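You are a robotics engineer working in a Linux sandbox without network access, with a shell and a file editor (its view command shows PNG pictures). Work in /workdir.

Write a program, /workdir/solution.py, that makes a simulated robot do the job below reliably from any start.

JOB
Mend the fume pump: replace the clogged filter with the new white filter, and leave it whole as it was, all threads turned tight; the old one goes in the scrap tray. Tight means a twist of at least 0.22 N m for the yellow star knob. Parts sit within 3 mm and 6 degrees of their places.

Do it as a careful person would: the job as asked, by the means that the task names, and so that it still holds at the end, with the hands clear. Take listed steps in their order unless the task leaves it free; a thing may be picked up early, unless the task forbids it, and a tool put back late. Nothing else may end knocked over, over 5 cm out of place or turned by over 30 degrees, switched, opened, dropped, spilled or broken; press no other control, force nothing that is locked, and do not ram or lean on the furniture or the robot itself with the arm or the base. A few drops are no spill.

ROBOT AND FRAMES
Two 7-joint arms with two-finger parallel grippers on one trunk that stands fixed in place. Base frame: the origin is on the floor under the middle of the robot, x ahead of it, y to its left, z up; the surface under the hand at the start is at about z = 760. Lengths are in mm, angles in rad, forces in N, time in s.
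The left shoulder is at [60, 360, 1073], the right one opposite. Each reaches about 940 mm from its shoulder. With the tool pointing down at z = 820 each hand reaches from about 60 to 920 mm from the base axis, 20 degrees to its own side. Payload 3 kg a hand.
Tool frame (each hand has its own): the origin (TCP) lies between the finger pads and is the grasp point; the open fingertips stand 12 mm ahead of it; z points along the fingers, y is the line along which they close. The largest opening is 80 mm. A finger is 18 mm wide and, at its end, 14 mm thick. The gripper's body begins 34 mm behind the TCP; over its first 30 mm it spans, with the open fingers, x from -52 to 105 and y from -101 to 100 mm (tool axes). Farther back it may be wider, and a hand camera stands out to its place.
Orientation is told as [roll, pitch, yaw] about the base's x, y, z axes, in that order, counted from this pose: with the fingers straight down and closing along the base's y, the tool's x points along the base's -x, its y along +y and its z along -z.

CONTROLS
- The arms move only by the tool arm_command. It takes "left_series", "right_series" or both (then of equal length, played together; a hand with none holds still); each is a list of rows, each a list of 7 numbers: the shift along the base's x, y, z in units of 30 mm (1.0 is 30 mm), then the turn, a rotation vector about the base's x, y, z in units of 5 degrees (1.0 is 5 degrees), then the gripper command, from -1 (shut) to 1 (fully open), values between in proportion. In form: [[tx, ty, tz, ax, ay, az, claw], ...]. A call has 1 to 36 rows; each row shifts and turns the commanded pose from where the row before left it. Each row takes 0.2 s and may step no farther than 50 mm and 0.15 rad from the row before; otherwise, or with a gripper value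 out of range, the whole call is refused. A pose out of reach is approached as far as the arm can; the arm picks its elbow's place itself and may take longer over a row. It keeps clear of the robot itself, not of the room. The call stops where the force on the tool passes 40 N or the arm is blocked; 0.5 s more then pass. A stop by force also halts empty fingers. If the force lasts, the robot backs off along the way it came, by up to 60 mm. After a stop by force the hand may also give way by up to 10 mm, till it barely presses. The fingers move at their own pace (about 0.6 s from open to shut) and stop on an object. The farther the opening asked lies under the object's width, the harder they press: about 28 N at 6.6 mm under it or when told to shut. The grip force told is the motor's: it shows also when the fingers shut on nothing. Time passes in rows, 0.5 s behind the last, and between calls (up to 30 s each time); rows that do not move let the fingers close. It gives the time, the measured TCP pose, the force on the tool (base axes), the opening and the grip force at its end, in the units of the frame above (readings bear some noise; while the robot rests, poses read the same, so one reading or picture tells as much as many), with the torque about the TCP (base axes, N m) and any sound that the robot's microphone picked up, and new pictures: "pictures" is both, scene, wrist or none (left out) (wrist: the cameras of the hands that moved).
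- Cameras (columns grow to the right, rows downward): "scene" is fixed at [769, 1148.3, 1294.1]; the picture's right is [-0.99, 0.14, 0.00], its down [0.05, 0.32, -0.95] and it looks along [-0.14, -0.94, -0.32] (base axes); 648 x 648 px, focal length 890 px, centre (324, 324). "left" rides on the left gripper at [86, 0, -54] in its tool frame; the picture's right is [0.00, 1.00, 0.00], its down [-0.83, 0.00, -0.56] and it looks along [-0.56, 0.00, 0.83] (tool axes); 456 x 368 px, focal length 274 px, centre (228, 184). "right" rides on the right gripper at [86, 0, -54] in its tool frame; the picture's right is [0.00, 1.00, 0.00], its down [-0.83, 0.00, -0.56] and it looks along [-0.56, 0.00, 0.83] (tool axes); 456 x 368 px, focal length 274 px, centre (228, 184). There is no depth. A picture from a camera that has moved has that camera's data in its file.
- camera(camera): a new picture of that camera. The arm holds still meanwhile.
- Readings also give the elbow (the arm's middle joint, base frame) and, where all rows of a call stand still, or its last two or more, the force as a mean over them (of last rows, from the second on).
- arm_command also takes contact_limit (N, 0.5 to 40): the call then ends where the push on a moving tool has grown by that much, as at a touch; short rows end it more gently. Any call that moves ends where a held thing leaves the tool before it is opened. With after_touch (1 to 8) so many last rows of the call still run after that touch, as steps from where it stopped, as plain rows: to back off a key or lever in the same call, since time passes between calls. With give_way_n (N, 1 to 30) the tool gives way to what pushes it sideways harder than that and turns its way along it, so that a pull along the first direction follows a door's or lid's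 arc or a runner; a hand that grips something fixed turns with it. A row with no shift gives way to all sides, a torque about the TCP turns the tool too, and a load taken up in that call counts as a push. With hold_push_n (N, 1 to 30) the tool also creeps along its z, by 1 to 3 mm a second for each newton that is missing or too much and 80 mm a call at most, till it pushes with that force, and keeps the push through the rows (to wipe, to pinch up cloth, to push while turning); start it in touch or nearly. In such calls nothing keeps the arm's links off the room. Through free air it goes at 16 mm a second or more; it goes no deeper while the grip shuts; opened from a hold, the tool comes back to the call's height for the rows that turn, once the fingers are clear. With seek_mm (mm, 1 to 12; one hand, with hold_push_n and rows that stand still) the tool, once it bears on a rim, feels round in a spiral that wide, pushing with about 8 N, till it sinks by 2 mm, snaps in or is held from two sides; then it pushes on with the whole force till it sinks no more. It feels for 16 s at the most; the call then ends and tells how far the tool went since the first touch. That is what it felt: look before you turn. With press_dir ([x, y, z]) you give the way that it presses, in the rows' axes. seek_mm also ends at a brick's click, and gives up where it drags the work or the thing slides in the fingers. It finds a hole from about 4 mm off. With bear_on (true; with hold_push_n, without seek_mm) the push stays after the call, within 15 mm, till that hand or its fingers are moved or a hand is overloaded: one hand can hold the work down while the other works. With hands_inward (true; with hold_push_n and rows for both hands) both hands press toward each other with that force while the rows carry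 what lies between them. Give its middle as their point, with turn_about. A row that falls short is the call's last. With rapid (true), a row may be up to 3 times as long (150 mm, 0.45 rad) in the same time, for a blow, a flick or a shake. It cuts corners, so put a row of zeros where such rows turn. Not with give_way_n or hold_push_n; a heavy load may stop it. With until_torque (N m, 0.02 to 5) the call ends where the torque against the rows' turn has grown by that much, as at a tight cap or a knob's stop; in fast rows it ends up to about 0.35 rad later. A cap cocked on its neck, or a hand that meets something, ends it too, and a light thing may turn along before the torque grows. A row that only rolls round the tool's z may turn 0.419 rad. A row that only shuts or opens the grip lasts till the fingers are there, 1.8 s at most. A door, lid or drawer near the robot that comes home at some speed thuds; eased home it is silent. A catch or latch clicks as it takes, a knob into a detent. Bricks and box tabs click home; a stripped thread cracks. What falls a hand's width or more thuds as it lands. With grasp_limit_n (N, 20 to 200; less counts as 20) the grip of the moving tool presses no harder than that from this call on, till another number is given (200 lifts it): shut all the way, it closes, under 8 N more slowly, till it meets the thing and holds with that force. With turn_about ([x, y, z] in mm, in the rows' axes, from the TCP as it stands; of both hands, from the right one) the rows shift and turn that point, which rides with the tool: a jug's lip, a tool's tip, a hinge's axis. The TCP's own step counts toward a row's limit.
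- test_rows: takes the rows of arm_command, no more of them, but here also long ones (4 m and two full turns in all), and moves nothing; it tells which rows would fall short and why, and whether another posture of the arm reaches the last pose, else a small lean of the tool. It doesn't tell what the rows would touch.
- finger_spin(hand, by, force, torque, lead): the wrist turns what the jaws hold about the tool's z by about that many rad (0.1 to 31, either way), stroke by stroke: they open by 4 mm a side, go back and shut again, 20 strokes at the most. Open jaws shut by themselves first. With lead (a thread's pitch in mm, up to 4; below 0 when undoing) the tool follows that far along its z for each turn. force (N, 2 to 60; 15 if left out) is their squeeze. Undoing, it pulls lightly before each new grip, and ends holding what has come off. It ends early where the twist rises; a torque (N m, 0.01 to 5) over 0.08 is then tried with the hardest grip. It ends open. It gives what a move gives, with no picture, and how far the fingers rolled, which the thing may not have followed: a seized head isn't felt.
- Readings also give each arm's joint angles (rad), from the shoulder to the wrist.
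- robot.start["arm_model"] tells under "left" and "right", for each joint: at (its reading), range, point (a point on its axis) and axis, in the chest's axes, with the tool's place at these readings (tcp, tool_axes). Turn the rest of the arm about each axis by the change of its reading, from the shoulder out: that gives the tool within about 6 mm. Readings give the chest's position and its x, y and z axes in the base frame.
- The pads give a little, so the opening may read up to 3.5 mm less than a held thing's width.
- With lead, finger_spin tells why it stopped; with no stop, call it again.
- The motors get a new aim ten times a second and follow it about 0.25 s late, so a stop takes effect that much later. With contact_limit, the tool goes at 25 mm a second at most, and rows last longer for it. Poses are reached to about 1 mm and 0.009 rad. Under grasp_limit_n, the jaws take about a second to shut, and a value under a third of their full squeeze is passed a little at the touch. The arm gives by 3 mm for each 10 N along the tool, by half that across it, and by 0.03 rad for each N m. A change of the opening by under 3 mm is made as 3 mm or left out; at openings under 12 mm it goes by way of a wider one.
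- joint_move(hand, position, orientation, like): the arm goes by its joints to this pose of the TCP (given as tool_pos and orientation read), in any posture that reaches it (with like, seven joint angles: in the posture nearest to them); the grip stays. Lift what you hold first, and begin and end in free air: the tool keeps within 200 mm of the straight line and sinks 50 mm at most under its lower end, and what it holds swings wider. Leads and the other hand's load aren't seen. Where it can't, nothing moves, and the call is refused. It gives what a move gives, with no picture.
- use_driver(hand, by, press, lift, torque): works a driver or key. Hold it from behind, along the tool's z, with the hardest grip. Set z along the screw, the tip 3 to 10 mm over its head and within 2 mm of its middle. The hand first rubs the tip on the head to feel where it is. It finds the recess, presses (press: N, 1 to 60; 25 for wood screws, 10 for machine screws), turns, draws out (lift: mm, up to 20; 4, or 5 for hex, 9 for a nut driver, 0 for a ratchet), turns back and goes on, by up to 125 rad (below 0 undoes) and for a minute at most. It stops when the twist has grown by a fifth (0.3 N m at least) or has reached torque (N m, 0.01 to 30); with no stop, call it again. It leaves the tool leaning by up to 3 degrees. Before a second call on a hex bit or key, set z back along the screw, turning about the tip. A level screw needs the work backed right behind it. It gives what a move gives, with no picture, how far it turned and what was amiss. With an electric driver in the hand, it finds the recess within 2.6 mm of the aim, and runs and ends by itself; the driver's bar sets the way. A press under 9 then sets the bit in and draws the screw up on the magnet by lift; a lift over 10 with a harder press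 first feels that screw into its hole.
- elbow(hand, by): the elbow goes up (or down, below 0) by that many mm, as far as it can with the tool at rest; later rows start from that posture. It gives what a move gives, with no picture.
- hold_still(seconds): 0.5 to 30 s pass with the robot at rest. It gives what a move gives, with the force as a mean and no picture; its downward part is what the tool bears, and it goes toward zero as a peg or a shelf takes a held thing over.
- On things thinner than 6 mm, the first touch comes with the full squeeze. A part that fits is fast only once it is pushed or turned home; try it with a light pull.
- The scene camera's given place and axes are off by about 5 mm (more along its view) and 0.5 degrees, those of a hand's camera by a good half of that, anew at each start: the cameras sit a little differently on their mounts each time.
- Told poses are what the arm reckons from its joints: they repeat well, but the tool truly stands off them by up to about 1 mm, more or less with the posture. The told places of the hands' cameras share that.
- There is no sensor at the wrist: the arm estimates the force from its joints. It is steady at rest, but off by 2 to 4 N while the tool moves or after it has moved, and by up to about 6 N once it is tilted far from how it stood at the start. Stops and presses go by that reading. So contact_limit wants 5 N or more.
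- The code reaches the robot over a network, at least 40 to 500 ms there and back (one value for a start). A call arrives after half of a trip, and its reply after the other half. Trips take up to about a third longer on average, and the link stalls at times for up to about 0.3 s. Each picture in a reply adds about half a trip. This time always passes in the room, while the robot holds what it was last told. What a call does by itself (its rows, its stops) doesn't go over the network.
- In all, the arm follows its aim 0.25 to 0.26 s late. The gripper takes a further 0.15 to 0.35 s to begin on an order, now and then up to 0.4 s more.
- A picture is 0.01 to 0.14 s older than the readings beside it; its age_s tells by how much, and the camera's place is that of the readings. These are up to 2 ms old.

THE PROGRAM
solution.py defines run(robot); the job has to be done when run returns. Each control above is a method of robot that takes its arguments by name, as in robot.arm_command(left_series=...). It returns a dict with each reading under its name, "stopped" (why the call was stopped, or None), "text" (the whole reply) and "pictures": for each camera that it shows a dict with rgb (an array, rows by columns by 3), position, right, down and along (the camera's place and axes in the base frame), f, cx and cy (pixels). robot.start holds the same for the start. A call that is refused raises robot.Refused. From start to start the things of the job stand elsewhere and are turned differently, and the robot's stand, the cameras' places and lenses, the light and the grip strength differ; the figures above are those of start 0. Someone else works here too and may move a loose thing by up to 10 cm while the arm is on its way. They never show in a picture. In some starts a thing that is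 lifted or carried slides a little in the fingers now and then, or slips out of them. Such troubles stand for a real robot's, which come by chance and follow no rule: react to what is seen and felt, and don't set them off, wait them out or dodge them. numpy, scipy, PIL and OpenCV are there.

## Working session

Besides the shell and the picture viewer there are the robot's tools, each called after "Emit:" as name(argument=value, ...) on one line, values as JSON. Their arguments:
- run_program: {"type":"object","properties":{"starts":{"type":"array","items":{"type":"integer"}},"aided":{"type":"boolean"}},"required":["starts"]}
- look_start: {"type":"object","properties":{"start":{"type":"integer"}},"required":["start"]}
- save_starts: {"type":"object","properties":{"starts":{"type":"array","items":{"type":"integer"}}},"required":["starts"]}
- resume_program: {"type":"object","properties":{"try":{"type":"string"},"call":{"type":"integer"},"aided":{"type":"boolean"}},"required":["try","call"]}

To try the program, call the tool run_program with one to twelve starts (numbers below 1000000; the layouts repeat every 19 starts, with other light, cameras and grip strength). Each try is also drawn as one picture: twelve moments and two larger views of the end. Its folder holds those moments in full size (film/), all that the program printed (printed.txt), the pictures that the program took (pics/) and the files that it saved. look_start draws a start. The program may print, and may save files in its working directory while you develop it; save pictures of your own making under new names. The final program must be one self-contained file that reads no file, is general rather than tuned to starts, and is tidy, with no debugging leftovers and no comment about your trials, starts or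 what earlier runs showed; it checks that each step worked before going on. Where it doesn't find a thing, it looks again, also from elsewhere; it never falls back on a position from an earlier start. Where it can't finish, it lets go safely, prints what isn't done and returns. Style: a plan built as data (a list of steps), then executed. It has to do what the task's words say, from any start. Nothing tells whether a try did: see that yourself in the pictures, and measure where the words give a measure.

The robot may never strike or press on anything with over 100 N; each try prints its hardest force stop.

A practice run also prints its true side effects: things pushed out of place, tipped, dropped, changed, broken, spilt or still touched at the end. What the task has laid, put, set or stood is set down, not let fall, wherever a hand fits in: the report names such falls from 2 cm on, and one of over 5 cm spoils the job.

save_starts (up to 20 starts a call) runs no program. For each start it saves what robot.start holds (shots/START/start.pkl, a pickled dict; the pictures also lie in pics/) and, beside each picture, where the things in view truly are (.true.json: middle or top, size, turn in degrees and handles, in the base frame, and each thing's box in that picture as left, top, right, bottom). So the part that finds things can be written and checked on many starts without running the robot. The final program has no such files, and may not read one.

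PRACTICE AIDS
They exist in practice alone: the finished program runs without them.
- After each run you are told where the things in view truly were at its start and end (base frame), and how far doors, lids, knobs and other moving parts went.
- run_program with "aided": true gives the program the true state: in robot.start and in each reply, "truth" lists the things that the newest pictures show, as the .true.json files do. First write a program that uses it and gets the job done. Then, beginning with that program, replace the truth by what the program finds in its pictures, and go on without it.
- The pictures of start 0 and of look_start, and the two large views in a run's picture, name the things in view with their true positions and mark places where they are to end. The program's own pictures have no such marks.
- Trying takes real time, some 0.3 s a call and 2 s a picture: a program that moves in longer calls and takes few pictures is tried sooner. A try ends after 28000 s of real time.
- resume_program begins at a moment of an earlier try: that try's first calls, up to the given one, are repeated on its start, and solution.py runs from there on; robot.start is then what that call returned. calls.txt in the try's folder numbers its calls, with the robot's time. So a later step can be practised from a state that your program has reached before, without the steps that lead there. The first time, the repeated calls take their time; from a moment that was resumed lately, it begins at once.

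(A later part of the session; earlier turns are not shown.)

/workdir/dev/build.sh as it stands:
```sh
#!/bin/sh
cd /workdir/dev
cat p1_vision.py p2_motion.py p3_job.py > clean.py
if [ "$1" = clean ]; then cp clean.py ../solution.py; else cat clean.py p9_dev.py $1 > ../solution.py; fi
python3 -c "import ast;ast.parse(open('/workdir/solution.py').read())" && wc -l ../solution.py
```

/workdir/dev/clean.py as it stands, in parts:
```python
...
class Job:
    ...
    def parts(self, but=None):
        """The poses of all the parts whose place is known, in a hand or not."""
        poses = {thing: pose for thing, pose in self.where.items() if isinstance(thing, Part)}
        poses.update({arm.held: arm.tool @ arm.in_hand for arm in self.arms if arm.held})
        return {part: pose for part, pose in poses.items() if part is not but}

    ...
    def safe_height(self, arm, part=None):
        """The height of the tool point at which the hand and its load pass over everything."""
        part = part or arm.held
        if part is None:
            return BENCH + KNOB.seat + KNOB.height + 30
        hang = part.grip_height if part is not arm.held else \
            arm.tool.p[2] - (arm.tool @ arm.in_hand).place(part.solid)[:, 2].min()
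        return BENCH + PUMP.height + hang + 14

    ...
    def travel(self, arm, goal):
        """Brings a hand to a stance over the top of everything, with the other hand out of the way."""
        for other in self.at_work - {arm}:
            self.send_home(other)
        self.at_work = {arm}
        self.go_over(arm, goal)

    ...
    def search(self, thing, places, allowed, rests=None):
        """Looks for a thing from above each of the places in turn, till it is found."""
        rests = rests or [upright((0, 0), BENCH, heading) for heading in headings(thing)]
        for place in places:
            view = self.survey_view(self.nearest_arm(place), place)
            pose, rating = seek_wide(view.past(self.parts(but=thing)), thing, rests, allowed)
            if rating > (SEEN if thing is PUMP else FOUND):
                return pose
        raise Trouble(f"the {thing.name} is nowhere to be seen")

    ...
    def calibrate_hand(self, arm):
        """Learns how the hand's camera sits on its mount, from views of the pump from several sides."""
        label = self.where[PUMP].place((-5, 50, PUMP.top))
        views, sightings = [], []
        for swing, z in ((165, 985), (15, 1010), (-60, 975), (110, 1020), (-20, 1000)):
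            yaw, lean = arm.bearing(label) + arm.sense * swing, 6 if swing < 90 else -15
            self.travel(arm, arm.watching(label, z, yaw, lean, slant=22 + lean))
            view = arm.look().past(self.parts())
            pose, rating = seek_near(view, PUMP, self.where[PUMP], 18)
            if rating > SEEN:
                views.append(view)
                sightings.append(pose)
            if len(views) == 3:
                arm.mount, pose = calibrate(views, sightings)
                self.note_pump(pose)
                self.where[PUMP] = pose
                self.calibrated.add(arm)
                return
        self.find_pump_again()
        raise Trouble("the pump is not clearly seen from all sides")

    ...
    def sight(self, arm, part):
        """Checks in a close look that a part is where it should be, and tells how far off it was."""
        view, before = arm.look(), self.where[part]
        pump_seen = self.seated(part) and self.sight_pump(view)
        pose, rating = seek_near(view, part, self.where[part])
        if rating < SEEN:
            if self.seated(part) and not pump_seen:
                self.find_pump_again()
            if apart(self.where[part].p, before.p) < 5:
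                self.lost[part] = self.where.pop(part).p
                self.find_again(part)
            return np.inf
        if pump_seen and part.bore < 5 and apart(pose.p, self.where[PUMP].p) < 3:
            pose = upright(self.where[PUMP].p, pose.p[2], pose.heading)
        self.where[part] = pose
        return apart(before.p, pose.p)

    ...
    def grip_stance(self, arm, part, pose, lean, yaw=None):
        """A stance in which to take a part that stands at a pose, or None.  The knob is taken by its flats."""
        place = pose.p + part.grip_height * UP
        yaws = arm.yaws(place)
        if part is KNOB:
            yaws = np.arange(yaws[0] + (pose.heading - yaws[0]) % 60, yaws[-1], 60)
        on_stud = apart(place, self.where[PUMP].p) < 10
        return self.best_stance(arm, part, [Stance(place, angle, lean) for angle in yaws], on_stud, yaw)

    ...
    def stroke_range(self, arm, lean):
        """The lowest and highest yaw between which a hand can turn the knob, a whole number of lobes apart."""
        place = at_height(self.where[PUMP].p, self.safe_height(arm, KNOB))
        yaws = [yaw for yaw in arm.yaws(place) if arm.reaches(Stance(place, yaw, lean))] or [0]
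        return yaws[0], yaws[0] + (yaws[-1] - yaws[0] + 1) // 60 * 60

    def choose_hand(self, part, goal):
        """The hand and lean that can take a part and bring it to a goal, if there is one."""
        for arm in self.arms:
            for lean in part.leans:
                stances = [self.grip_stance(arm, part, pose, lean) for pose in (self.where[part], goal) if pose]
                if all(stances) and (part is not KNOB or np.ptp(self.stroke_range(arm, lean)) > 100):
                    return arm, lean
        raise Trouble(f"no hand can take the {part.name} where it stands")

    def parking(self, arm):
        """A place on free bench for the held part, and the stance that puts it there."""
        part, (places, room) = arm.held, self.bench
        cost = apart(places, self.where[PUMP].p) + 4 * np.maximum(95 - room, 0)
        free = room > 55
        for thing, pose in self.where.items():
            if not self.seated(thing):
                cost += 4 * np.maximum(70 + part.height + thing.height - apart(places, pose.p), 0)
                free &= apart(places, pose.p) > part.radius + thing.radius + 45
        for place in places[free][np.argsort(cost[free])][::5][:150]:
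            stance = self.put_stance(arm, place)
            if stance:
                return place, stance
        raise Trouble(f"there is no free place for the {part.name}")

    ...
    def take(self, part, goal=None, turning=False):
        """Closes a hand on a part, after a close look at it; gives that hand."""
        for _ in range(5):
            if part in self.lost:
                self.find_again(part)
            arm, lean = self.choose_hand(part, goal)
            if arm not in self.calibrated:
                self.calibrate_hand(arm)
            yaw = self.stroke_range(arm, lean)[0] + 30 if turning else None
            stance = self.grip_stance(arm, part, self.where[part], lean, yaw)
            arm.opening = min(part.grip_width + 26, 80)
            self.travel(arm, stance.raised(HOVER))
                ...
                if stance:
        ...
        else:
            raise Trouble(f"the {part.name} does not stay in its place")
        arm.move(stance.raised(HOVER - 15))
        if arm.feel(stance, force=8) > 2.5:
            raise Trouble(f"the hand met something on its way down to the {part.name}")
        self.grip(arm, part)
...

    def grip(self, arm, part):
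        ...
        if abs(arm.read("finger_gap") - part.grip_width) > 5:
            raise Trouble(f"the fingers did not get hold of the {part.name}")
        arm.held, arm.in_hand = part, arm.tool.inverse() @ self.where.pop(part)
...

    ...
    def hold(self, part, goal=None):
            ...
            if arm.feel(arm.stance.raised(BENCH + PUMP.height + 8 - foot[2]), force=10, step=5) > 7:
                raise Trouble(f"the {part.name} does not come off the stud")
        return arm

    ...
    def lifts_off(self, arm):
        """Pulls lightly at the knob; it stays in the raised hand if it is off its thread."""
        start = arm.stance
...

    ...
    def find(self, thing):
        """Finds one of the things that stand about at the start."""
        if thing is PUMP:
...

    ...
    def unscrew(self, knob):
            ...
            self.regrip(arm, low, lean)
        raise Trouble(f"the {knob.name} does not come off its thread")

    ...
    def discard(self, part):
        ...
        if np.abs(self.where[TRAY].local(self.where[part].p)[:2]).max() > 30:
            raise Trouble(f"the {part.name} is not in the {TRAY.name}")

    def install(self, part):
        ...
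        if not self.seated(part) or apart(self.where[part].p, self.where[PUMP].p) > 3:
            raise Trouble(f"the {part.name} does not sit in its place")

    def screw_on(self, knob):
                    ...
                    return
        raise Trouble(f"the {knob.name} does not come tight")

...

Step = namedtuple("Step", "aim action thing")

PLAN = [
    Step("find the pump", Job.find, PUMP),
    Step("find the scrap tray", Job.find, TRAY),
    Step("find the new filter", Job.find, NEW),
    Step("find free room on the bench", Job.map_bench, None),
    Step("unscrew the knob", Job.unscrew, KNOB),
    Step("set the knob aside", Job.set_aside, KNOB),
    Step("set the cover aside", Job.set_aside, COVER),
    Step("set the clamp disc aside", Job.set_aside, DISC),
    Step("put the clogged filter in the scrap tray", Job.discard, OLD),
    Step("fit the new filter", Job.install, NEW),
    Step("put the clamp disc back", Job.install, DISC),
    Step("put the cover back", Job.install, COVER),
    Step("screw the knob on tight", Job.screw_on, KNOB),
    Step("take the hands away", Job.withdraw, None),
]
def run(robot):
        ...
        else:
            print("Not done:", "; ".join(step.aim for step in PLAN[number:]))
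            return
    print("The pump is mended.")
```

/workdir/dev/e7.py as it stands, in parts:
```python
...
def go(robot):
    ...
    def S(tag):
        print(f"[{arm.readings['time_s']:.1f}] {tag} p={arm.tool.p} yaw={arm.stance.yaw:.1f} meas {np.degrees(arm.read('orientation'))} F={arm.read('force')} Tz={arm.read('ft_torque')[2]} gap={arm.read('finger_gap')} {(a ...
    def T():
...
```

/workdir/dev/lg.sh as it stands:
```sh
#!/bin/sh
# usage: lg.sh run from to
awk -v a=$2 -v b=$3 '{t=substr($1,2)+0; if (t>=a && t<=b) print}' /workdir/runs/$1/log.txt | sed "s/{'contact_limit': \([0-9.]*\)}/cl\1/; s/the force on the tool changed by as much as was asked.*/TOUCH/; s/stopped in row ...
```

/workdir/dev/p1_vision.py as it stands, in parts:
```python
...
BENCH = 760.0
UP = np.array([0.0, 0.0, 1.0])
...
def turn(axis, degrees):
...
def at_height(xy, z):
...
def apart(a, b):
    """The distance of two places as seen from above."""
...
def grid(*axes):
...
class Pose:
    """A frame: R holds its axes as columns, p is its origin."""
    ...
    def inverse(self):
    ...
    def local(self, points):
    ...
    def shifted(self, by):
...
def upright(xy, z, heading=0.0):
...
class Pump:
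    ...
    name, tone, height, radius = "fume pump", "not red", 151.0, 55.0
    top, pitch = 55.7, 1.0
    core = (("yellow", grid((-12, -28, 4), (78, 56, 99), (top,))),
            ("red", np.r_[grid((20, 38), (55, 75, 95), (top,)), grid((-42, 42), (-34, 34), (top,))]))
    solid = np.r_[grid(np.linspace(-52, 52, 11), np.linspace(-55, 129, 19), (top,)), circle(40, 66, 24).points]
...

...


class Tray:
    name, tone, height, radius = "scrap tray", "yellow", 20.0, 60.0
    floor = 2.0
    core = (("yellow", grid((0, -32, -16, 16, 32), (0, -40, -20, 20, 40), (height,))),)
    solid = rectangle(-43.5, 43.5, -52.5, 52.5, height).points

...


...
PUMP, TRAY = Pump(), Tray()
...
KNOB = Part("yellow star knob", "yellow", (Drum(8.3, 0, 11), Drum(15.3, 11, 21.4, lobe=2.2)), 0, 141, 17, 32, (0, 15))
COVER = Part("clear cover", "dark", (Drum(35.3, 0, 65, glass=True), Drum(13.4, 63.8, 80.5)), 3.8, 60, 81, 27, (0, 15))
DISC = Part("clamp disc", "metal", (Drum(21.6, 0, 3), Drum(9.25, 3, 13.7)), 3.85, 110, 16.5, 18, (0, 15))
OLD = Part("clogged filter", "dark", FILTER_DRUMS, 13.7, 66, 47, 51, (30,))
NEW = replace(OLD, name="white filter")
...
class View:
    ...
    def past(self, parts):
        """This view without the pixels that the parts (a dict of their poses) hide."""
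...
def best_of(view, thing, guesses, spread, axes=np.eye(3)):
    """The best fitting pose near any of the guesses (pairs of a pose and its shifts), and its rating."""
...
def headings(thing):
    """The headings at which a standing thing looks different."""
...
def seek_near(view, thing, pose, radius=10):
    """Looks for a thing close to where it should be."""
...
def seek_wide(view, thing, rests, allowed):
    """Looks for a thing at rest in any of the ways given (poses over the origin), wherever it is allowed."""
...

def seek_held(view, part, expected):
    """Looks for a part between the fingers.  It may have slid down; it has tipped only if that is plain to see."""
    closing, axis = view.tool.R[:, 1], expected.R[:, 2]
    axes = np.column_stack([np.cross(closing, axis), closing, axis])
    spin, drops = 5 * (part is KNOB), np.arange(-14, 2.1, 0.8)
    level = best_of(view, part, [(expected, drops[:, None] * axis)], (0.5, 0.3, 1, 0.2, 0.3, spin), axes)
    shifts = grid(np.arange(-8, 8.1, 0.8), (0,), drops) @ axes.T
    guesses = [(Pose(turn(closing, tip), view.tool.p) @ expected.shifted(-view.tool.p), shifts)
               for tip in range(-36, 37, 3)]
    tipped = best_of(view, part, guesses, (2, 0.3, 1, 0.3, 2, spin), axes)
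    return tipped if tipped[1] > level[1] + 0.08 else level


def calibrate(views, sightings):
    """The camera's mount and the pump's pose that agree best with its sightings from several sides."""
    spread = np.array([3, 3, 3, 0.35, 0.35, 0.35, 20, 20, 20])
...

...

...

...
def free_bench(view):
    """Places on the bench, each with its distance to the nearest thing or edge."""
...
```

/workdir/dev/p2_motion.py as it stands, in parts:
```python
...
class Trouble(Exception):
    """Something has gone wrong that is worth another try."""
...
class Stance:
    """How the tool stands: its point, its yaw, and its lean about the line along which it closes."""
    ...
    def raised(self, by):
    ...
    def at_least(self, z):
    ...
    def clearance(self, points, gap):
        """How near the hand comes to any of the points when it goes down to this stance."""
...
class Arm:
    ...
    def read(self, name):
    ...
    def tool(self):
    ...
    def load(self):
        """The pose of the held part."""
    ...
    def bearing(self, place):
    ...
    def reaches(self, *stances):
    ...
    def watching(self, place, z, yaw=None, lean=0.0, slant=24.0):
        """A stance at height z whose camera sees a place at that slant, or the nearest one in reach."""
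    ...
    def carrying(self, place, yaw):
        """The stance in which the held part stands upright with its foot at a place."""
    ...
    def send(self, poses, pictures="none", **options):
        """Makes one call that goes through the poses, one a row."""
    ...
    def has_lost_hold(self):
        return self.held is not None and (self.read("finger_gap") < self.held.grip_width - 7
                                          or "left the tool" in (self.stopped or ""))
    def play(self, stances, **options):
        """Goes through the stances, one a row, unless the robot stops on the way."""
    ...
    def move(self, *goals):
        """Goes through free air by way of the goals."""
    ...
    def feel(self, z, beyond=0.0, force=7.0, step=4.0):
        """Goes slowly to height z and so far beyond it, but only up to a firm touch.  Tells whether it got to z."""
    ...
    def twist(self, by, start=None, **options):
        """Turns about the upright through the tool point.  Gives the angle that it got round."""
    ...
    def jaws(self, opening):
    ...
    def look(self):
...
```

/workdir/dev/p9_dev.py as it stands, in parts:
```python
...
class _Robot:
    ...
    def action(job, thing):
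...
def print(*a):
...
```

```bash
cd /workdir/runs; cut -c1-170 010_start8/log.txt | head -40; ls 008_start19
```

```text
give [685.  20. 912.] -90.0 0.0
[2.4] over p=[684.8, 20.1, 973.2] o=[-0.2, 0.2] yaw=0.0 F=[-0.3, -0.4, 1.6] Tz=-0.07 gap=58.1  ''
[4.2] at p=[685.4, 19.7, 922.7] o=[-0.1, 0.1] yaw=0.0 F=[0.4, -0.5, 1.4] Tz=0.04 gap=58.1  ''
[6.0] grip p=[685.5, 19.8, 922.8] o=[-0.1, 0.1] yaw=0.0 F=[1.0, -0.3, 1.3] Tz=-0.06 gap=35.3  ''
     true [685.0, 20.0, 912.0] -90.0 0 [685.0, 57.0, 836.0] -90.0 0
[8.5] stroke p=[684.7, 20.3, 923.1] o=[0.0, 0.1] yaw=120.3 F=[-2.9, -1.0, 0.5] Tz=0.08 gap=35.3  ''
[10.6] stroke p=[684.6, 19.1, 923.4] o=[-0.1, 0.0] yaw=240.3 F=[-2.5, -4.0, 0.1] Tz=-0.12 gap=35.3  ''
     true [685.0, 20.0, 913.0] 150.0 0 [685.0, 57.0, 836.0] -90.0 0
[12.1] open p=[684.2, 20.2, 923.2] o=[-0.1, 0.1] yaw=240.1 F=[-0.1, -0.9, 0.7] Tz=0.06 gap=48.2  ''
[15.0] back p=[685.1, 19.5, 923.1] o=[0.3, 0.0] yaw=-0.5 F=[-1.6, 1.0, 0.1] Tz=-0.02 gap=48.2  ''
[16.8] grip p=[684.7, 19.6, 923.0] o=[-0.2, 0.1] yaw=0.0 F=[0.4, 2.0, -0.5] Tz=0.05 gap=35.3  ''
[19.0] stroke p=[685.1, 19.4, 923.3] o=[-0.1, -0.2] yaw=120.0 F=[1.1, 1.4, 0.6] Tz=-0.12 gap=35.3  ''
[21.1] stroke p=[685.1, 19.9, 923.6] o=[-0.2, -0.1] yaw=239.9 F=[-0.9, -0.3, 1.4] Tz=-0.02 gap=35.3  ''
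     true [685.0, 20.0, 913.0] 30.0 0 [685.0, 57.0, 836.0] -90.0 0
[22.6] open p=[685.1, 19.8, 923.6] o=[-0.2, -0.1] yaw=239.7 F=[-1.2, -0.3, 0.9] Tz=-0.05 gap=48.2  ''
[25.5] back p=[685.4, 19.2, 923.6] o=[0.2, 0.2] yaw=-0.5 F=[-0.9, 0.2, 0.3] Tz=0.0 gap=48.2  ''
[27.3] grip p=[685.3, 19.7, 923.3] o=[0.1, 0.3] yaw=0.0 F=[-0.7, 0.5, 0.9] Tz=-0.03 gap=35.3  ''
[31.0] stroke p=[684.4, 19.4, 924.0] o=[0.2, 0.0] yaw=240.2 F=[0.1, -0.7, 0.3] Tz=-0.08 gap=35.3  ''
     true [685.0, 20.0, 914.0] -90.0 0 [685.0, 57.0, 836.0] -90.0 0
[32.7] open p=[684.3, 19.5, 923.4] o=[0.2, 0.0] yaw=240.1 F=[-0.4, -0.1, 0.1] Tz=-0.03 gap=48.2  ''
[35.6] back p=[684.6, 18.7, 923.5] o=[0.3, -0.2] yaw=-0.3 F=[-1.3, -0.1, 1.5] Tz=0.02 gap=48.2  ''
[37.4] grip p=[684.3, 19.8, 923.6] o=[0.2, -0.2] yaw=-0.1 F=[-1.3, 0.1, 1.1] Tz=0.01 gap=35.3  ''
[41.1] stroke p=[685.1, 20.3, 923.9] o=[0.3, 0.0] yaw=240.0 F=[-2.4, 0.3, 1.0] Tz=-0.06 gap=35.3  ''
     true [685.0, 20.0, 915.0] 150.0 0 [685.0, 57.0, 836.0] -90.0 0
[42.7] open p=[685.4, 19.8, 923.7] o=[0.3, 0.0] yaw=239.9 F=[-2.5, 0.0, 1.3] Tz=-0.04 gap=48.2  ''
[45.6] back p=[685.3, 19.4, 924.1] o=[0.7, 0.1] yaw=-0.5 F=[-0.3, -0.8, 0.7] Tz=-0.04 gap=48.2  ''
[47.5] grip p=[685.4, 19.7, 924.0] o=[0.6, 0.1] yaw=0.0 F=[-0.1, -0.4, 0.6] Tz=-0.07 gap=35.3  ''
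[51.2] stroke p=[684.5, 19.4, 924.6] o=[0.6, 0.4] yaw=240.1 F=[-1.0, 0.8, 1.2] Tz=-0.13 gap=35.3  ''
     true [685.0, 20.0, 915.0] 30.0 0 [685.0, 57.0, 836.0] -90.0 0
[52.8] open p=[684.5, 19.4, 924.6] o=[0.7, 0.4] yaw=240.0 F=[-1.0, 0.5, 1.2] Tz=-0.12 gap=48.2  ''
[55.7] back p=[684.4, 19.5, 924.5] o=[1.0, 0.1] yaw=-0.3 F=[-0.2, 1.2, 0.4] Tz=0.03 gap=48.2  ''
[57.5] grip p=[684.5, 19.8, 924.5] o=[0.9, 0.1] yaw=0.1 F=[-0.5, 1.2, 0.1] Tz=0.0 gap=35.3  ''
calls.txt
film
film.png
log.txt
pics
pics.pkl
printed.txt
solution.py
```

```bash
cd /workdir/runs; grep -l hold_still */calls.txt; grep -n "hold_still\|still" ../dev/e[1-5].py ../dev/lib0.py | head; echo; cd ../dev; ./lg.sh 008_start19 395 480 150 | head -70
```

```text
006_start3/calls.txt
../dev/e5.py:21:    b.take(robot.hold_still(seconds=1)); S('still')

[397.0 #180] r 16 [685.0,-433.8,888.9] [ 0. 0. -6.6] F [1.8,0.7,2.5] T 0.0 gap 53.1 
[397.9 #181] pic 35 right [684.9,-433.8,888.3] gap 53.1
[397.9 #181] seek_near clear cover [ 685.7 -433.6 800.2] head -42 tilt 0.0 r=0.82 (0.0s) TRUE [686.0,-434.0,800.0] yaw -134.0 tilt 0
[399.0 #182] r 1 [685.8,-433.1,873.6] [ 0. -0.1 -6.6] F [2.4,1.6,-0.4] T 0.01 gap 53.1 
[401.3 #183] r 8 cl8 [685.9,-433.8,842.8] [ 0. 0. -6.6] F [1.5,0.1,1.0] T -0.02 gap 53.1 
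[403.2 #184] r 1 [685.9,-433.8,842.7] [ 0. -0.1 -6.9] F [2.2,-0.9,2.0] T -0.04 gap 27.1 
[407.7 #185] r 19 [710.5,0.5,1012.6] [-0.1 0.2 29.3] F [0.6,1.6,0.6] T -0.02 gap 27.1 
[408.6 #186] pic 36 right [710.3,1.2,1012.4] gap 27.1
[408.6 #186] seek_held clear cover [710.1 2.1 969.4] head -5 tilt 0.3 r=0.76 (0.5s) TRUE [710.0,2.0,970.0] yaw -97.0 tilt 0
[408.6 #186] seek_near fume pump [715.1 -4.9 835.5] head -6 tilt 0.0 r=0.69 (0.0s) TRUE [718.0,31.0,836.0] yaw -96.0 tilt 0
[410.1 #187] r 1 [715.5,-5.6,1004.7] [ 0. 0.1 28.3] F [1.8,0.0,0.7] T -0.13 gap 27.1 
[415.2 #188] r 27 cl6.0 [715.5,-5.8,927.4] [ 0. 0.2 28.3] F [1.4,-1.1,0.6] T 0.03 gap 27.1 row22 TOUCH
[416.9 #189] r 8 cl6.0 [715.0,-5.8,915.9] [-0.4 -0.2 28.8] F [1.1,0.6,0.3] T -0.12 gap 27.1 row5 TOUCH
[418.7 #190] r 5 cl6.0 [715.1,-5.8,902.9] [ 0.3 -0.2 28.3] F [4.1,-0.9,2.0] T 0.05 gap 27.1 row5 TOUCH
[420.0 #191] r 1 [715.1,-5.8,902.8] [ 0.3 -0.2 28.3] F [4.0,-1.0,1.6] T 0.04 gap 43.0 
[421.1 #192] r 2 [715.3,-5.5,947.9] [ 0. -0.1 28.3] F [1.8,0.1,-0.9] T 0.05 gap 43.0 
[421.9 #193] pic 37 right [715.2,-5.4,947.9] gap 43.0
[421.9 #193] seek_near fume pump [714.9 -5.1 835.5] head -6 tilt 0.0 r=0.70 (0.0s) TRUE [718.0,31.0,836.0] yaw -96.0 tilt 0
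[421.9 #193] seek_near clear cover [714.7 -5.2 860.2] head -6 tilt 0.0 r=0.80 (0.1s) TRUE [715.0,-6.0,861.0] yaw -99.0 tilt 0
[421.9 #193] STEP screw the knob on tight
[425.7 #194] r 14 [750.0,-274.2,827.7] [ 0. -0.2 7.6] F [1.2,0.8,1.4] T -0.01 gap 58.2 
[426.5 #195] pic 38 right [749.5,-274.4,827.1] gap 58.2
[426.5 #195] seek_near knob [ 749.9 -273.9 770.7] head -173 tilt 0.0 r=0.85 (0.2s) TRUE [750.0,-274.0,771.0] yaw -113.0 tilt 0
[427.8 #196] r 1 [750.8,-273.3,811.9] [ 0. -0.1 7. ] F [3.5,-0.2,1.0] T -0.1 gap 58.2 
[430.0 #197] r 8 cl8 [749.7,-274.9,782.2] [0. 0.1 7. ] F [2.9,0.5,1.0] T 0.05 gap 58.2 
[431.8 #198] r 1 [749.7,-274.9,782.3] [0. 0.1 7. ] F [2.9,0.4,0.9] T 0.05 gap 30.9 
[435.5 #199] r 15 [731.3,12.9,952.7] [ 0.1 0.2 28.8] F [3.4,0.5,0.1] T 0.03 gap 30.9 
[436.4 #200] pic 39 right [731.1,13.4,952.5] gap 30.9
[436.4 #200] seek_held knob [731.4 13.9 940.4] head -151 tilt 0.2 r=0.74 (0.6s) TRUE [731.0,14.0,941.0] yaw -91.0 tilt 0
[436.4 #200] seek_near fume pump [715.1 -5.1 835.5] head -6 tilt 0.0 r=0.70 (0.0s) TRUE [718.0,31.0,836.0] yaw -96.0 tilt 0
[442.8 #201] r 25 [714.4,-4.7,943.9] [ 0.2 0.2 -161.6] F [1.1,1.5,0.9] T 0.05 gap 30.7 
[444.3 #202] r 5 cl6.0 [715.3,-5.8,933.4] [ -0.1 0.1 -161.5] F [0.6,1.4,-4.4] T 0.06 gap 30.7 row4 TOUCH
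[445.5 #203] r 3 cl6.0 [715.1,-4.9,935.8] [ 0. 0.2 -161.4] F [2.5,-1.2,0.0] T 0.06 gap 30.7 row3 TOUCH
[450.9 #204] r 2 {'hold_push_n': 8,'seek_mm': 4,'press_dir': [0,0,-1]} [714.7,-5.8,933.5] [ 0. 0.7 -161.4] F [5.2,1.9,-0.5] T -0.02 gap 30.7 row2 it s
[452.1 #205] r 3 cl6.0 [714.8,-5.7,933.3] [ 0. 0.4 -161.4] F [1.7,0.0,-0.4] T -0.03 gap 30.7 row3 TOUCH
[453.4 #206] r 3 cl6.0 [714.9,-5.7,933.3] [ -0.2 0.1 -161.4] F [3.7,1.1,1.2] T 0.0 gap 30.7 row3 TOUCH
[459.8 #207] r 2 {'hold_push_n': 8,'seek_mm': 4,'press_dir': [0,0,-1]} [717.0,-7.7,933.4] [ 0.4 -0.2 -161.7] F [0.7,-2.1,2.2] T -0.06 gap 30.7 row2 it
[461.0 #208] r 3 cl6.0 [717.0,-7.9,933.3] [ -0.1 0.1 -161.7] F [1.5,-1.2,0.4] T -0.12 gap 30.7 row3 TOUCH
[462.2 #209] r 3 cl6.0 [717.0,-7.9,933.3] [ -0.1 0.1 -161.7] F [2.0,-0.7,0.6] T -0.11 gap 30.7 row3 TOUCH
[467.6 #210] r 2 {'hold_push_n': 8,'seek_mm': 4,'press_dir': [0,0,-1]} [716.5,-9.1,933.4] [ -0.2 0.8 -161.1] F [5.2,-0.4,1.9] T -0.03 gap 30.7 row2 it
[467.6 #210] PRINT screw the knob on tight: the knob does not go down the stud
[467.6 #210] STEP screw the knob on tight
[468.7 #211] r 2 cl10 [716.2,-8.8,941.6] [ -0.2 0.8 -161.1] F [1.0,1.0,1.7] T -0.1 gap 30.7 
[474.3 #212] r 25 [730.0,12.0,952.5] [ 0.2 -0.1 29.5] F [0.7,1.2,1.6] T -0.03 gap 30.7 
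[475.2 #213] pic 40 right [730.0,11.8,952.4] gap 30.7
[475.2 #213] seek_held knob [731.6 13.6 933.3] head -151 tilt 3.0 r=0.82 (0.5s) TRUE [730.0,13.0,935.0] yaw -91.0 tilt 0
[475.2 #213] seek_near fume pump [716.7 -8. 835.5] head -10 tilt 0.0 r=0.69 (0.0s) TRUE [722.0,27.0,836.0] yaw -100.0 tilt 0
```

```bash
cd /workdir/dev; cat > p3_job.py <<'EOF'


# ---------------------------------------------------------------- the job

SEEN, FOUND = 0.45, 0.56     # ratings that count where a thing is expected, and anywhere else
HOVER = 45.0                 # height over a grip from which the last look is taken
SURVEY_HEIGHT = 1090.0
LOOKOUTS = grid((660, 480, 860), (-80, 250, -420), (BENCH,))
THREAD = 2200.0              # about as far as the knob turns from the start of its thread till it is home
LAST_STRETCH = 500.0         # so far from home the knob is turned on in short steps
TIGHT = 0.38                 # twist to turn the knob to: well over what is asked, as the readings are noisy


def is_tight(readings):
    """Whether the last few twists read stand clearly over those of the knob running free."""
    twists = np.array(readings) - np.clip(np.median(readings), 0, 0.12)
    return twists[-4:].sum() > 4 * TIGHT or twists[-8:].sum() > 8 * (TIGHT - 0.08)


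class Job:
    def __init__(self, robot):
        self.arms = [Arm(robot, "right"), Arm(robot, "left")]
        self.at_work = set(self.arms)
        self.calibrated = set()
        self.where = {}        # the pose of each thing whose place is known and that is in no hand
        self.lost = {}         # the place where each missing part was last
        self.bench = None      # places on the bench and the free room round them
        self.unwound = 0.0     # how far the knob is turned back from home
        self.on_thread = True
        self.failures = 0      # of the present step

    # -- what is where

    def seat(self, part):
        """The pose of a part on the stud."""
        rise = PUMP.pitch * np.clip(self.unwound, 0, THREAD) / 360 if part is KNOB else 0
        return self.where[PUMP].shifted((part.seat + rise) * UP)

    def on_stud(self, place):
        return apart(place, self.where[PUMP].p) < 12 and place[2] > BENCH + PUMP.top

    def seated(self, part):
        return part in self.where and self.on_stud(self.where[part].p)

    def in_tray(self, part):
        return part in self.where and np.all(np.abs(self.where[TRAY].local(self.where[part].p)[:2]) < TRAY.inside)

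    def holder(self, part):
        return next((arm for arm in self.arms if arm.held is part), None)

    def parts(self, but=None):
        """The poses of all the parts whose place is known, in a hand or not."""
        poses = {thing: pose for thing, pose in self.where.items() if isinstance(thing, Part)}
        poses.update({arm.held: arm.load for arm in self.arms if arm.held})
        return {part: pose for part, pose in poses.items() if part is not but}

    def note(self, base, pose):
        """Takes over a new sighting of the pump or the tray, together with the parts that it bears."""
        old = self.where.get(base, pose)
        if apart(old.p, pose.p) < 2.5:
            pose = upright((old.p + pose.p) / 2, BENCH, pose.heading)
        borne = filter(self.seated if base is PUMP else self.in_tray, self.parts())
        self.where.update({part: pose @ old.inverse() @ self.where[part] for part in borne})
        self.where[base] = pose

    # -- getting about

    def safe_height(self, arm, part=None):
        """The height of the tool point at which the hand and its load pass over everything."""
        part = part or arm.held
        if part is None:
            return BENCH + KNOB.seat + KNOB.height + 30
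        hang = arm.tool.p[2] - arm.load.place(part.solid)[:, 2].min() if part is arm.held else part.grip_height
        return BENCH + PUMP.height + hang + 22

    def go_over(self, arm, goal):
        here, z = arm.stance, self.safe_height(arm)
        if apart(here.p, goal.p) < 12 and abs(here.yaw - goal.yaw) < 15:
            arm.move(goal)
        else:
            arm.move(*[stance.at_least(z) for stance in (here, goal) if stance.p[2] < z - 2], goal)

    def travel(self, arm, goal):
        """Brings a hand to a stance over the top of everything, with the other hand out of the way."""
        for other in self.at_work - {arm}:
            self.go_over(other, other.home)
        self.at_work = {arm}
        self.go_over(arm, goal)

    def nearest_arms(self, place):
        """The hands in order of preference for a place; one that holds a part stays in charge."""
        return sorted(self.arms, key=lambda arm: (arm.held is None, apart(arm.shoulder, place) - 50 * arm.sense))

    # -- looking

    def survey(self, place):
        arm = self.nearest_arms(place)[0]
        self.travel(arm, arm.watching(at_height(place, BENCH), SURVEY_HEIGHT))
        return arm.look()

    def search(self, thing, places, allowed, rests=None):
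        """Looks for a thing from above each of the places in turn, till it is found."""
        rests = rests or [upright((0, 0), BENCH, heading) for heading in headings(thing)]
        for place in places:
            pose, rating = seek_wide(self.survey(place).past(self.parts(but=thing)), thing, rests, allowed)
            if rating > (SEEN if thing is PUMP else FOUND):
                return pose
        raise Trouble(f"the {thing.name} is nowhere to be seen")

    def search_round(self, thing, place, rests=None):
        """Looks for a thing that has left its place: there first, then from other sides."""
        others = [pose.p for part, pose in self.parts(but=thing).items()
                  if isinstance(thing, Part) and part in self.where and not self.seated(part)]

        def allowed(places):
            return np.all([apart(places, place) < 170, *(apart(places, other) > 25 for other in others)], 0)

        return self.search(thing, place + grid((0, 60), (0, 130, -130), (0,)), allowed, rests)

    def locate(self, part):
        """Finds a part again if it has been moved or has fallen."""
        if part in self.lost:
            place = self.lost[part]
            levels = [BENCH] + [self.seat(part).p[2], BENCH + PUMP.top] * int(apart(place, self.where[PUMP].p) < 200)
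            rests = [upright((0, 0), z, heading) for z in levels for heading in headings(part)]
            self.where[part] = self.search_round(part, place, rests)
            del self.lost[part]

    def sight_base(self, view, base):
        """Tells whether a picture shows the pump or the tray about where it was, and notes its place."""
        pose, rating = seek_near(view.past(self.parts()), base, self.where[base])
        if rating > SEEN:
            self.note(base, pose)
        return rating > SEEN

    def find_base_again(self, base):
        self.note(base, self.search_round(base, self.where[base].p))

    def sight(self, arm, part):
        """Checks in a close look that a part is where it should be, and tells how far off it was."""
        view, before = arm.look(), self.where[part]
        pump_seen = self.seated(part) and self.sight_base(view, PUMP)
        pose, rating = seek_near(view, part, self.where[part])
        if rating > SEEN - 0.12 * pump_seen:
            centred = pump_seen and part.bore < 5 and apart(pose.p, self.where[PUMP].p) < 3
            self.where[part] = upright(self.where[PUMP].p, pose.p[2], pose.heading) if centred else pose
        else:
            if self.seated(part) and not pump_seen:
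                self.find_base_again(PUMP)
            if apart(self.where[part].p, before.p) < 8:
                self.lost[part] = self.where.pop(part).p
                self.locate(part)
        return apart(before.p, self.where[part].p)

    def sight_held(self, arm):
        """Checks how the part lies between the fingers.  Gives the picture."""
        view = arm.look()
        pose, rating = seek_held(view, arm.held, arm.load)
        if rating > SEEN:
            arm.in_hand = arm.tool.inverse() @ pose
        return view

    def approach(self, arm, base):
        """Carries the held part up to the pump or the tray, and checks where both are."""
        for _ in range(3):
            lean = arm.carrying(arm.load.p, 0).lean
            self.travel(arm, arm.watching(self.where[base].place(base.mark), self.safe_height(arm),
                                          lean=lean, slant=max(lean, 0) + base.slant))
            if self.sight_base(self.sight_held(arm), base):
                return
            self.find_base_again(base)
        raise Trouble(f"the {base.name} does not stay in its place")

    def calibrate_hand(self, arm):
        """Learns how the hand's camera sits on its mount, from views of the pump from several sides."""
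        label = self.where[PUMP].place((-5, 50, PUMP.top))
        views, sightings = [], []
        for swing, z in ((165, 985), (15, 1010), (-60, 975), (110, 1020), (-20, 1000)):
            yaw, lean = arm.bearing(label) + arm.sense * swing, 6 if swing < 90 else -15
            self.travel(arm, arm.watching(label, z, yaw, lean, slant=22 + lean))
            view = arm.look().past(self.parts())
            pose, rating = seek_near(view, PUMP, self.where[PUMP], 18)
            if rating > SEEN:
                views.append(view)
                sightings.append(pose)
            if len(views) == 3:
                arm.mount, pose = calibrate(views, sightings)
                self.note(PUMP, pose)
                self.where[PUMP] = pose
                self.calibrated.add(arm)
                return
        self.find_base_again(PUMP)
        raise Trouble("the pump is not clearly seen from all sides")

    # -- choosing how to stand

    def best_stance(self, arm, part, stances, place, yaw=None):
        """Of the stances for a part at a place, the one nearest to a yaw that is in reach and clear, or None."""
        on_stud, z = self.on_stud(place), self.safe_height(arm, part)
        points = [pose.place(thing.solid) for thing, pose in self.where.items()
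                  if thing is not part and not (on_stud and self.seated(thing))]
        points = np.concatenate(points if on_stud else points + [self.where[PUMP].place(PUMP.stud)])
        if yaw is None:
            yaw = arm.bearing(place) + arm.sense * (0, 0, 50, -40)[self.failures % 4]
        for stance in sorted(stances, key=lambda stance: abs(stance.yaw - yaw)):
            if arm.reaches(stance, stance.at_least(z)) and stance.clearance(points, part.grip_width + 26) > 7:
                return stance
        return None

    def grip_stance(self, arm, part, pose, lean, yaw=None):
        """A stance in which to take a part that stands at a pose, or None.  The knob is taken by its flats."""
        yaws = arm.yaws(pose.p)
        if part is KNOB:
            yaws = np.arange(yaws[0] + (pose.heading - yaws[0]) % 60, yaws[-1], 60)
        stances = [Stance(pose.p + part.grip_height * UP, angle, lean) for angle in yaws]
        return self.best_stance(arm, part, stances, pose.p, yaw)

    def put_stance(self, arm, place, yaw=None):
        """A stance in which the held part stands at a place, or None."""
        return self.best_stance(arm, arm.held, [arm.carrying(place, angle) for angle in arm.yaws(place)], place, yaw)

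    def stroke_range(self, arm, lean):
        """The lowest and highest yaw between which a hand can turn the knob, a whole number of lobes apart."""
        place = at_height(self.where[PUMP].p, BENCH + KNOB.seat + KNOB.grip_height)
        yaws = [yaw for yaw in arm.yaws(place) if arm.reaches(Stance(place, yaw, lean))] or [0]
        return yaws[0], yaws[0] + (yaws[-1] - yaws[0] + 1) // 60 * 60

    def choose_hand(self, part, goal):
        """The hand and lean that can take a part and bring it to a goal, if there is one."""
        for arm in self.nearest_arms((goal or self.where[part]).p):
            for lean in part.leans:
                stances = [self.grip_stance(arm, part, pose, lean) for pose in (self.where[part], goal) if pose]
                if all(stances) and (part is not KNOB or np.ptp(self.stroke_range(arm, lean)) > 100):
                    return arm, lean
        raise Trouble(f"no hand can take the {part.name} where it stands")

    def parking(self, arm):
        """A place on free bench for the held part."""
        part, (places, room) = arm.held, self.bench
        cost = apart(places, self.where[PUMP].p) + 4 * np.maximum(95 - room, 0)
        free = room > 55
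        for thing, pose in self.where.items():
            if not self.seated(thing):
                cost += 4 * np.maximum(70 + part.height + thing.height - apart(places, pose.p), 0)
                free &= apart(places, pose.p) > part.radius + thing.radius + 45
        for place in places[free][np.argsort(cost[free])][::5][:150]:
            if self.put_stance(arm, place):
                return place
        raise Trouble(f"there is no free place for the {part.name}")

    # -- taking and letting go

    def take(self, part, goal=None):
        """Closes a hand on a part, after a close look at it; gives that hand."""
        for _ in range(6):
            self.locate(part)
            arm, lean = self.choose_hand(part, goal)
            if arm not in self.calibrated:
                self.calibrate_hand(arm)
                continue
            stance = self.grip_stance(arm, part, self.where[part], lean)
            arm.opening = min(part.grip_width + 26, 80)
            self.travel(arm, stance.raised(HOVER))
            stance = self.sight(arm, part) < 8 and self.grip_stance(arm, part, self.where[part], lean, stance.yaw)
            if stance:
                self.travel(arm, stance.raised(HOVER - 15))
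                if not arm.feel(stance.p[2], force=8):
                    raise Trouble(f"the hand met something on its way down to the {part.name}")
                self.grip(arm, part)
                return arm
        raise Trouble(f"the {part.name} does not stay in its place")

    def grip(self, arm, part):
        arm.jaws(0)
        if abs(arm.read("finger_gap") - part.grip_width) > 5:
            raise Trouble(f"the fingers did not get hold of the {part.name}")
        arm.held, arm.in_hand = part, arm.tool.inverse() @ self.where.pop(part)
        arm.in_hand.p[1] -= arm.in_hand.place(part.grip_height * UP)[1]

    def release(self, arm, place):
        """Opens the hand on a part that stands at a place."""
        part, heading = arm.held, arm.load.heading
        arm.held, self.where[part] = None, upright(place, place[2], heading)
        arm.jaws(part.grip_width + 16)

    def leave(self, arm, z):
        """Lets go of a part that rests at height z, lifts the hand off it and checks where it stands."""
        part = arm.held
        self.release(arm, at_height(arm.load.p, z))
        arm.move(arm.stance.raised(HOVER))
        self.sight(arm, part)

    def hold(self, part, goal=None):
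        """Gives the hand that holds a part clear of the stud, taking the part up first if need be."""
        arm = self.holder(part) or self.take(part, goal)
        rise = BENCH + PUMP.height + 8 - arm.load.p[2]
        if self.on_stud(arm.load.p) and rise > 3 and not arm.feel(arm.tool.p[2] + rise, force=10, step=5):
            raise Trouble(f"the {part.name} does not come off the stud")
        return arm

    def line_up(self, arm, place, rise, yaw=None):
        """Holds the part upright so far over a place, however it lies in the fingers.  Gives the picture taken."""
        def go(rise, yaw):
            stance = self.put_stance(arm, place, yaw)
            if stance is None:
                raise Trouble(f"the {arm.held.name} cannot be brought to its place as it is held")
            self.travel(arm, stance.raised(rise))

        go(rise + 12, yaw)
        view = self.sight_held(arm)
        go(rise, arm.stance.yaw)
        return view

    def lower(self, arm, z, slack=0.0):
        """Lowers the held part till it rests, and tells whether its foot is then down at height z."""
        return arm.feel(arm.tool.p[2] + z + slack - arm.load.p[2], beyond=slack + 8) and bool(arm.stopped)

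    def set_down(self, arm, z):
        if not self.lower(arm, z, slack=8):
            raise Trouble(f"the {arm.held.name} does not come to rest where it should")
        self.leave(arm, z)

    def put_on_stud(self, arm, yaw=None):
        """Lowers the held part over the stud until it rests on its seat."""
        self.approach(arm, PUMP)
        seat = self.seat(arm.held).p
        self.line_up(arm, seat, BENCH + PUMP.height + 10 - seat[2], yaw)
        for _ in range(3):
            if self.lower(arm, seat[2]):
                return
            if not arm.stopped:
                break
            self.sight_held(arm)
            if arm.load.p[2] < seat[2] + 2.5:
                return
            arm.send([arm.aim] * 2, hold_push_n=8, seek_mm=4, press_dir=[0, 0, -1])
        raise Trouble(f"the {arm.held.name} does not go down the stud to its seat")

    def fetch(self, part):
        """Gives the hand that holds a part for the stud; after a failure it takes a fresh grip."""
        if self.failures and self.holder(part):
            self.set_aside(part)
        return self.hold(part, self.seat(part))

    # -- turning the knob

    def knob_lean(self, arm):
        return next(lean for lean in KNOB.leans if np.ptp(self.stroke_range(arm, lean)) > 100 or lean == KNOB.leans[-1])

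    def stroke(self, arm, by, **options):
        """Turns the held knob on its thread, giving way to the stud.  A long stroke also shows where that is."""
        before = arm.tool.p
        turned = arm.twist(by, give_way_n=2, **options)
        self.unwound += turned
        if abs(turned) > 100:
            self.note(PUMP, upright((before + arm.tool.p) / 2, BENCH, self.where[PUMP].heading))

    def regrip(self, arm, yaw):
        """Lets go of the knob on the stud, turns the hand by whole lobes towards a yaw and takes the knob again."""
        here, seat = arm.stance.yaw, self.seat(KNOB).p
        self.release(arm, seat)
        arm.twist(np.copysign((abs(yaw - here) + 5) // 60 * 60, yaw - here),
                  Stance(seat + KNOB.grip_height * UP, here, self.knob_lean(arm)))
        self.grip(arm, KNOB)

    def lifts_off(self, arm):
        """Pulls lightly at the knob; it stays in the raised hand if it is off its thread."""
        start = arm.stance
        self.on_thread = not arm.feel(start.p[2] + 14, force=6, step=1.5)
        if self.on_thread:
            arm.move(start)
        else:
            self.unwound = THREAD
        return not self.on_thread

    def start_thread(self, arm):
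        """Sets the held knob on the stud and turns it under a light push until its thread has caught."""
        low, high = self.stroke_range(arm, self.knob_lean(arm))
        self.put_on_stud(arm, high)
        start, axis = arm.stance, arm.load.p
        arm.play([Stance(axis + turn(UP, angle) @ (start.p - axis), start.yaw + angle, start.lean)
                  for angle in np.arange(0, low - start.yaw, -7.5)], hold_push_n=5, until_torque=0.35)
        self.unwound += arm.stance.yaw - start.yaw
        if self.lifts_off(arm):
            raise Trouble(f"the {KNOB.name} has not caught the thread")

    # -- the steps of the plan

    def find(self, thing):
        """Finds one of the things that stand about at the start."""
        if thing is PUMP:
            self.where = {PUMP: self.search(PUMP, LOOKOUTS, lambda places: places[:, 0] > 0)}
            self.where.update({part: self.seat(part) for part in (OLD, DISC, COVER, KNOB)})
            self.calibrate_hand(self.arms[0])
            return
        pump = self.where[PUMP].p
        sides = [pump + (0, -230, 0), pump + (0, 230, 0)][::1 if thing is NEW else -1]
        self.where[thing] = self.search(thing, [*sides, *LOOKOUTS],
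                                        lambda places: (apart(places, pump) > 70) & (apart(places, pump) < 450))

    def map_bench(self, _):
        self.bench = free_bench(self.survey(self.where[PUMP].p + (0, -400, 0)))

    def unscrew(self, knob):
        if not self.on_thread:
            return
        arm = self.holder(knob) or self.take(knob)
        low, high = self.stroke_range(arm, self.knob_lean(arm))
        for _ in range(int(2 * THREAD / max(high - low, 60))):
            self.stroke(arm, high - arm.stance.yaw)
            if self.unwound > THREAD - 200 and self.lifts_off(arm):
                return
            self.regrip(arm, low)
        raise Trouble(f"the {knob.name} does not come off its thread")

    def set_aside(self, part):
        self.locate(part)
        if self.holder(part) or self.seated(part):
            arm = self.hold(part)
            self.line_up(arm, self.parking(arm), 35)
            self.set_down(arm, BENCH)

    def discard(self, part):
        self.locate(part)
        if not self.in_tray(part):
            arm = self.hold(part, self.where[TRAY].shifted(TRAY.floor * UP))
            self.approach(arm, TRAY)
            view = self.line_up(arm, self.where[TRAY].p + TRAY.floor * UP, 40)
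            if not self.sight_base(view, TRAY) or apart(arm.load.p, self.where[TRAY].p) > 8:
                raise Trouble(f"the {TRAY.name} is not under the {part.name}")
            self.set_down(arm, BENCH + TRAY.floor)
        if not self.in_tray(part):
            raise Trouble(f"the {part.name} is not in the {TRAY.name}")

    def install(self, part):
        arm = self.fetch(part)
        self.put_on_stud(arm)
        self.leave(arm, self.seat(part).p[2])
        if np.linalg.norm(self.where[part].p - self.seat(part).p) > 3:
            raise Trouble(f"the {part.name} does not sit in its place")

    def screw_on(self, knob):
        if not self.on_thread:
            self.start_thread(self.fetch(knob))
        arm = self.holder(knob) or self.take(knob)
        low, high = self.stroke_range(arm, self.knob_lean(arm))
        readings = [0.0]
        while not is_tight(readings):
            if self.unwound < -THREAD / 2:
                raise Trouble(f"the {knob.name} does not come tight")
            if arm.stance.yaw < low + 5:
                self.regrip(arm, high)
            rising = arm.stopped or max(readings[-1], np.mean(readings[-3:])) > 0.15 + np.clip(np.median(readings), 0, 0.12)
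            step = 4 if rising else max(20, self.unwound - LAST_STRETCH)
            self.stroke(arm, -min(step, arm.stance.yaw - low), until_torque=0.35)
            readings.append(float(arm.read("ft_torque")[2]))
        if self.unwound > LAST_STRETCH:
            self.unscrew(knob)
            raise Trouble(f"the {knob.name} went tight before it was home")
        self.leave(arm, self.seat(knob).p[2])

    def let_go(self, _):
        """Puts down whatever is in a hand."""
        for arm in self.arms:
            if arm.held is KNOB and self.on_thread:
                self.release(arm, self.seat(KNOB).p)
            elif arm.held and self.failures < 2:
                self.set_aside(arm.held)
            elif arm.held:
                arm.feel(BENCH)
                self.release(arm, arm.load.p)

    def withdraw(self, _):
        for arm in self.at_work:
            self.go_over(arm, arm.home)

    # -- carrying out a plan

    def recover(self):
        """Gets the empty hands clear, ready for another try."""
        for arm in self.at_work:
            if arm.has_lost_hold():
                self.lost[arm.held], arm.held = arm.tool.p, None
            if not arm.held:
                arm.jaws(80)
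                arm.move(arm.stance.at_least(self.safe_height(arm)))

    def carry_out(self, plan):
        """Takes the steps in their order, each up to five times.  Gives those that are left undone."""
        for number, step in enumerate(plan):
            for self.failures in range(5):
                try:
                    if self.failures:
                        self.recover()
                    step.action(self, step.thing)
                    break
                except Trouble as trouble:
                    print(f"Trouble with the step '{step.aim}': {trouble}.")
            else:
                return plan[number:]
        return []


Step = namedtuple("Step", "aim action thing")

PLAN = [
    Step("find the pump", Job.find, PUMP),
    Step("find the scrap tray", Job.find, TRAY),
    Step("find the new filter", Job.find, NEW),
    Step("find free room on the bench", Job.map_bench, None),
    Step("unscrew the knob", Job.unscrew, KNOB),
    Step("set the knob aside", Job.set_aside, KNOB),
    Step("set the cover aside", Job.set_aside, COVER),
    Step("set the clamp disc aside", Job.set_aside, DISC),
    Step("put the clogged filter in the scrap tray", Job.discard, OLD),
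    Step("fit the new filter", Job.install, NEW),
    Step("put the clamp disc back", Job.install, DISC),
    Step("put the cover back", Job.install, COVER),
    Step("screw the knob on tight", Job.screw_on, KNOB),
]
RETREAT = [
    Step("put down what is held", Job.let_go, None),
    Step("take the hands away", Job.withdraw, None),
]


def run(robot):
    job = Job(robot)
    undone = job.carry_out(PLAN) + job.carry_out(RETREAT)
    print("Not done: " + "; ".join(step.aim for step in undone) + "." if undone else "The pump is mended.")
EOF
python3 - <<'EOF'
s=open('/workdir/dev/p1_vision.py').read()
s=s.replace('''    top, pitch = 55.7, 1.0
''','''    top, pitch = 55.7, 1.0
    mark, slant = (0, 10, top), 20.0   # the point to watch past a held part, and the slant to watch it at
''')
s=s.replace('''    floor = 2.0
''','''    floor, inside = 2.0, (25.0, 34.0)
    mark, slant = (0, 0, 0), 14.0
''')
old=s[s.index('def seek_held'):s.index('def calibrate(')]
new='''def seek_held(view, part, expected):
    """Looks for a part between the fingers.  It counts as slid or tipped only if that fits plainly better."""
    closing, axis = view.tool.R[:, 1], expected.R[:, 2]
    axes = np.column_stack([np.cross(closing, axis), closing, axis])
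    spin, drops = 5 * (part is KNOB), np.arange(-14, 2.1, 0.8)
    firm = best_of(view, part, [(expected, np.zeros((1, 3)))], (0.7, 0.3, 0.1, 0.2, 0.3, spin), axes)
    slid = best_of(view, part, [(expected, drops[:, None] * axis)], (0.5, 0.3, 1, 0.2, 0.3, spin), axes)
    shifts = grid(np.arange(-8, 8.1, 0.8), (0,), drops) @ axes.T
    guesses = [(Pose(turn(closing, tip), view.tool.p) @ expected.shifted(-view.tool.p), shifts)
               for tip in range(-36, 37, 3)]
    tipped = best_of(view, part, guesses, (2, 0.3, 1, 0.3, 2, spin), axes)
    return (firm, slid, tipped)[np.argmax([firm[1], slid[1] - 0.05, tipped[1] - 0.13])]


'''
s=s.replace(old,new)
open('/workdir/dev/p1_vision.py','w').write(s)
EOF
./build.sh; cat t13.py; OMP_NUM_THREADS=1 python3 t13.py 2>&1 | tail -30
```

```text
1253 ../solution.py
from pk import *
import re
for run in ('008_start19', '008_start22'):
    P = load(run); log = open(f'/workdir/runs/{run}/log.txt').read().split('\n')
    for k, line in enumerate(log):
        m = re.search(r'seek_held ([a-z ]+) \[', line)
        if not m: continue
        i = int(re.search(r'pic (\d+)', log[k-1]).group(1)); v = pview(P[i]); part = THINGS[m.group(1)]
        exp = v.where[part]
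        if part is KNOB: exp = upright(v.tool.p + 0*UP, v.tool.p[2] - 22, exp.heading); exp = Pose(v.tool.R @ R0 @ turn(UP, exp.heading - np.degrees(P[i]['orientation'][2])), v.tool.place((0,0,22)))
        pose, r = seek_held(v, part, exp); t = v.truth[part.name]
        print(run, i, part.name, pose.place(part.height/2*UP) - t['centre'], f"tilt {pose.tilt:.1f} / {t['tilt']} r={r:.2f}")
008_start19 12 yellow star knob [ 1.55  0.73 -1.41] tilt 0.6 / 1 r=0.85
008_start19 15 clear cover [ 0.84  0.67 -0.67] tilt 0.0 / 0 r=0.81
008_start19 18 clamp disc [-0.12  0.57 -0.74] tilt 0.5 / 0 r=0.75
008_start19 27 clogged filter [ 0.34  0.82 -1.15] tilt 0.7 / 1 r=0.69
008_start19 30 white filter [ 0.63 -0.04 -0.34] tilt 0.3 / 0 r=0.57
008_start19 33 clamp disc [-0.33 -0.36  0.27] tilt 0.4 / 0 r=0.77
008_start19 36 clear cover [-0.26 -0.34  0.05] tilt 0.1 / 0 r=0.73
008_start19 39 yellow star knob [-0.39 -0.74  0.15] tilt 0.3 / 0 r=0.67
008_start19 40 yellow star knob [ 0.17 -0.18 -0.36] tilt 0.3 / 0 r=0.76
008_start19 41 yellow star knob [ 0.01 -0.45 -0.18] tilt 2.9 / 3 r=0.80
008_start19 42 yellow star knob [-0.39  0.53  0.67] tilt 2.6 / 3 r=0.85
008_start22 10 yellow star knob [ 0.07  0.53 -1.57] tilt 0.3 / 0 r=0.87
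008_start22 13 clear cover [-1.23  0.91 -0.58] tilt 0.4 / 0 r=0.76
008_start22 16 clamp disc [-1.17  0.81 -0.06] tilt 0.2 / 0 r=0.72
```

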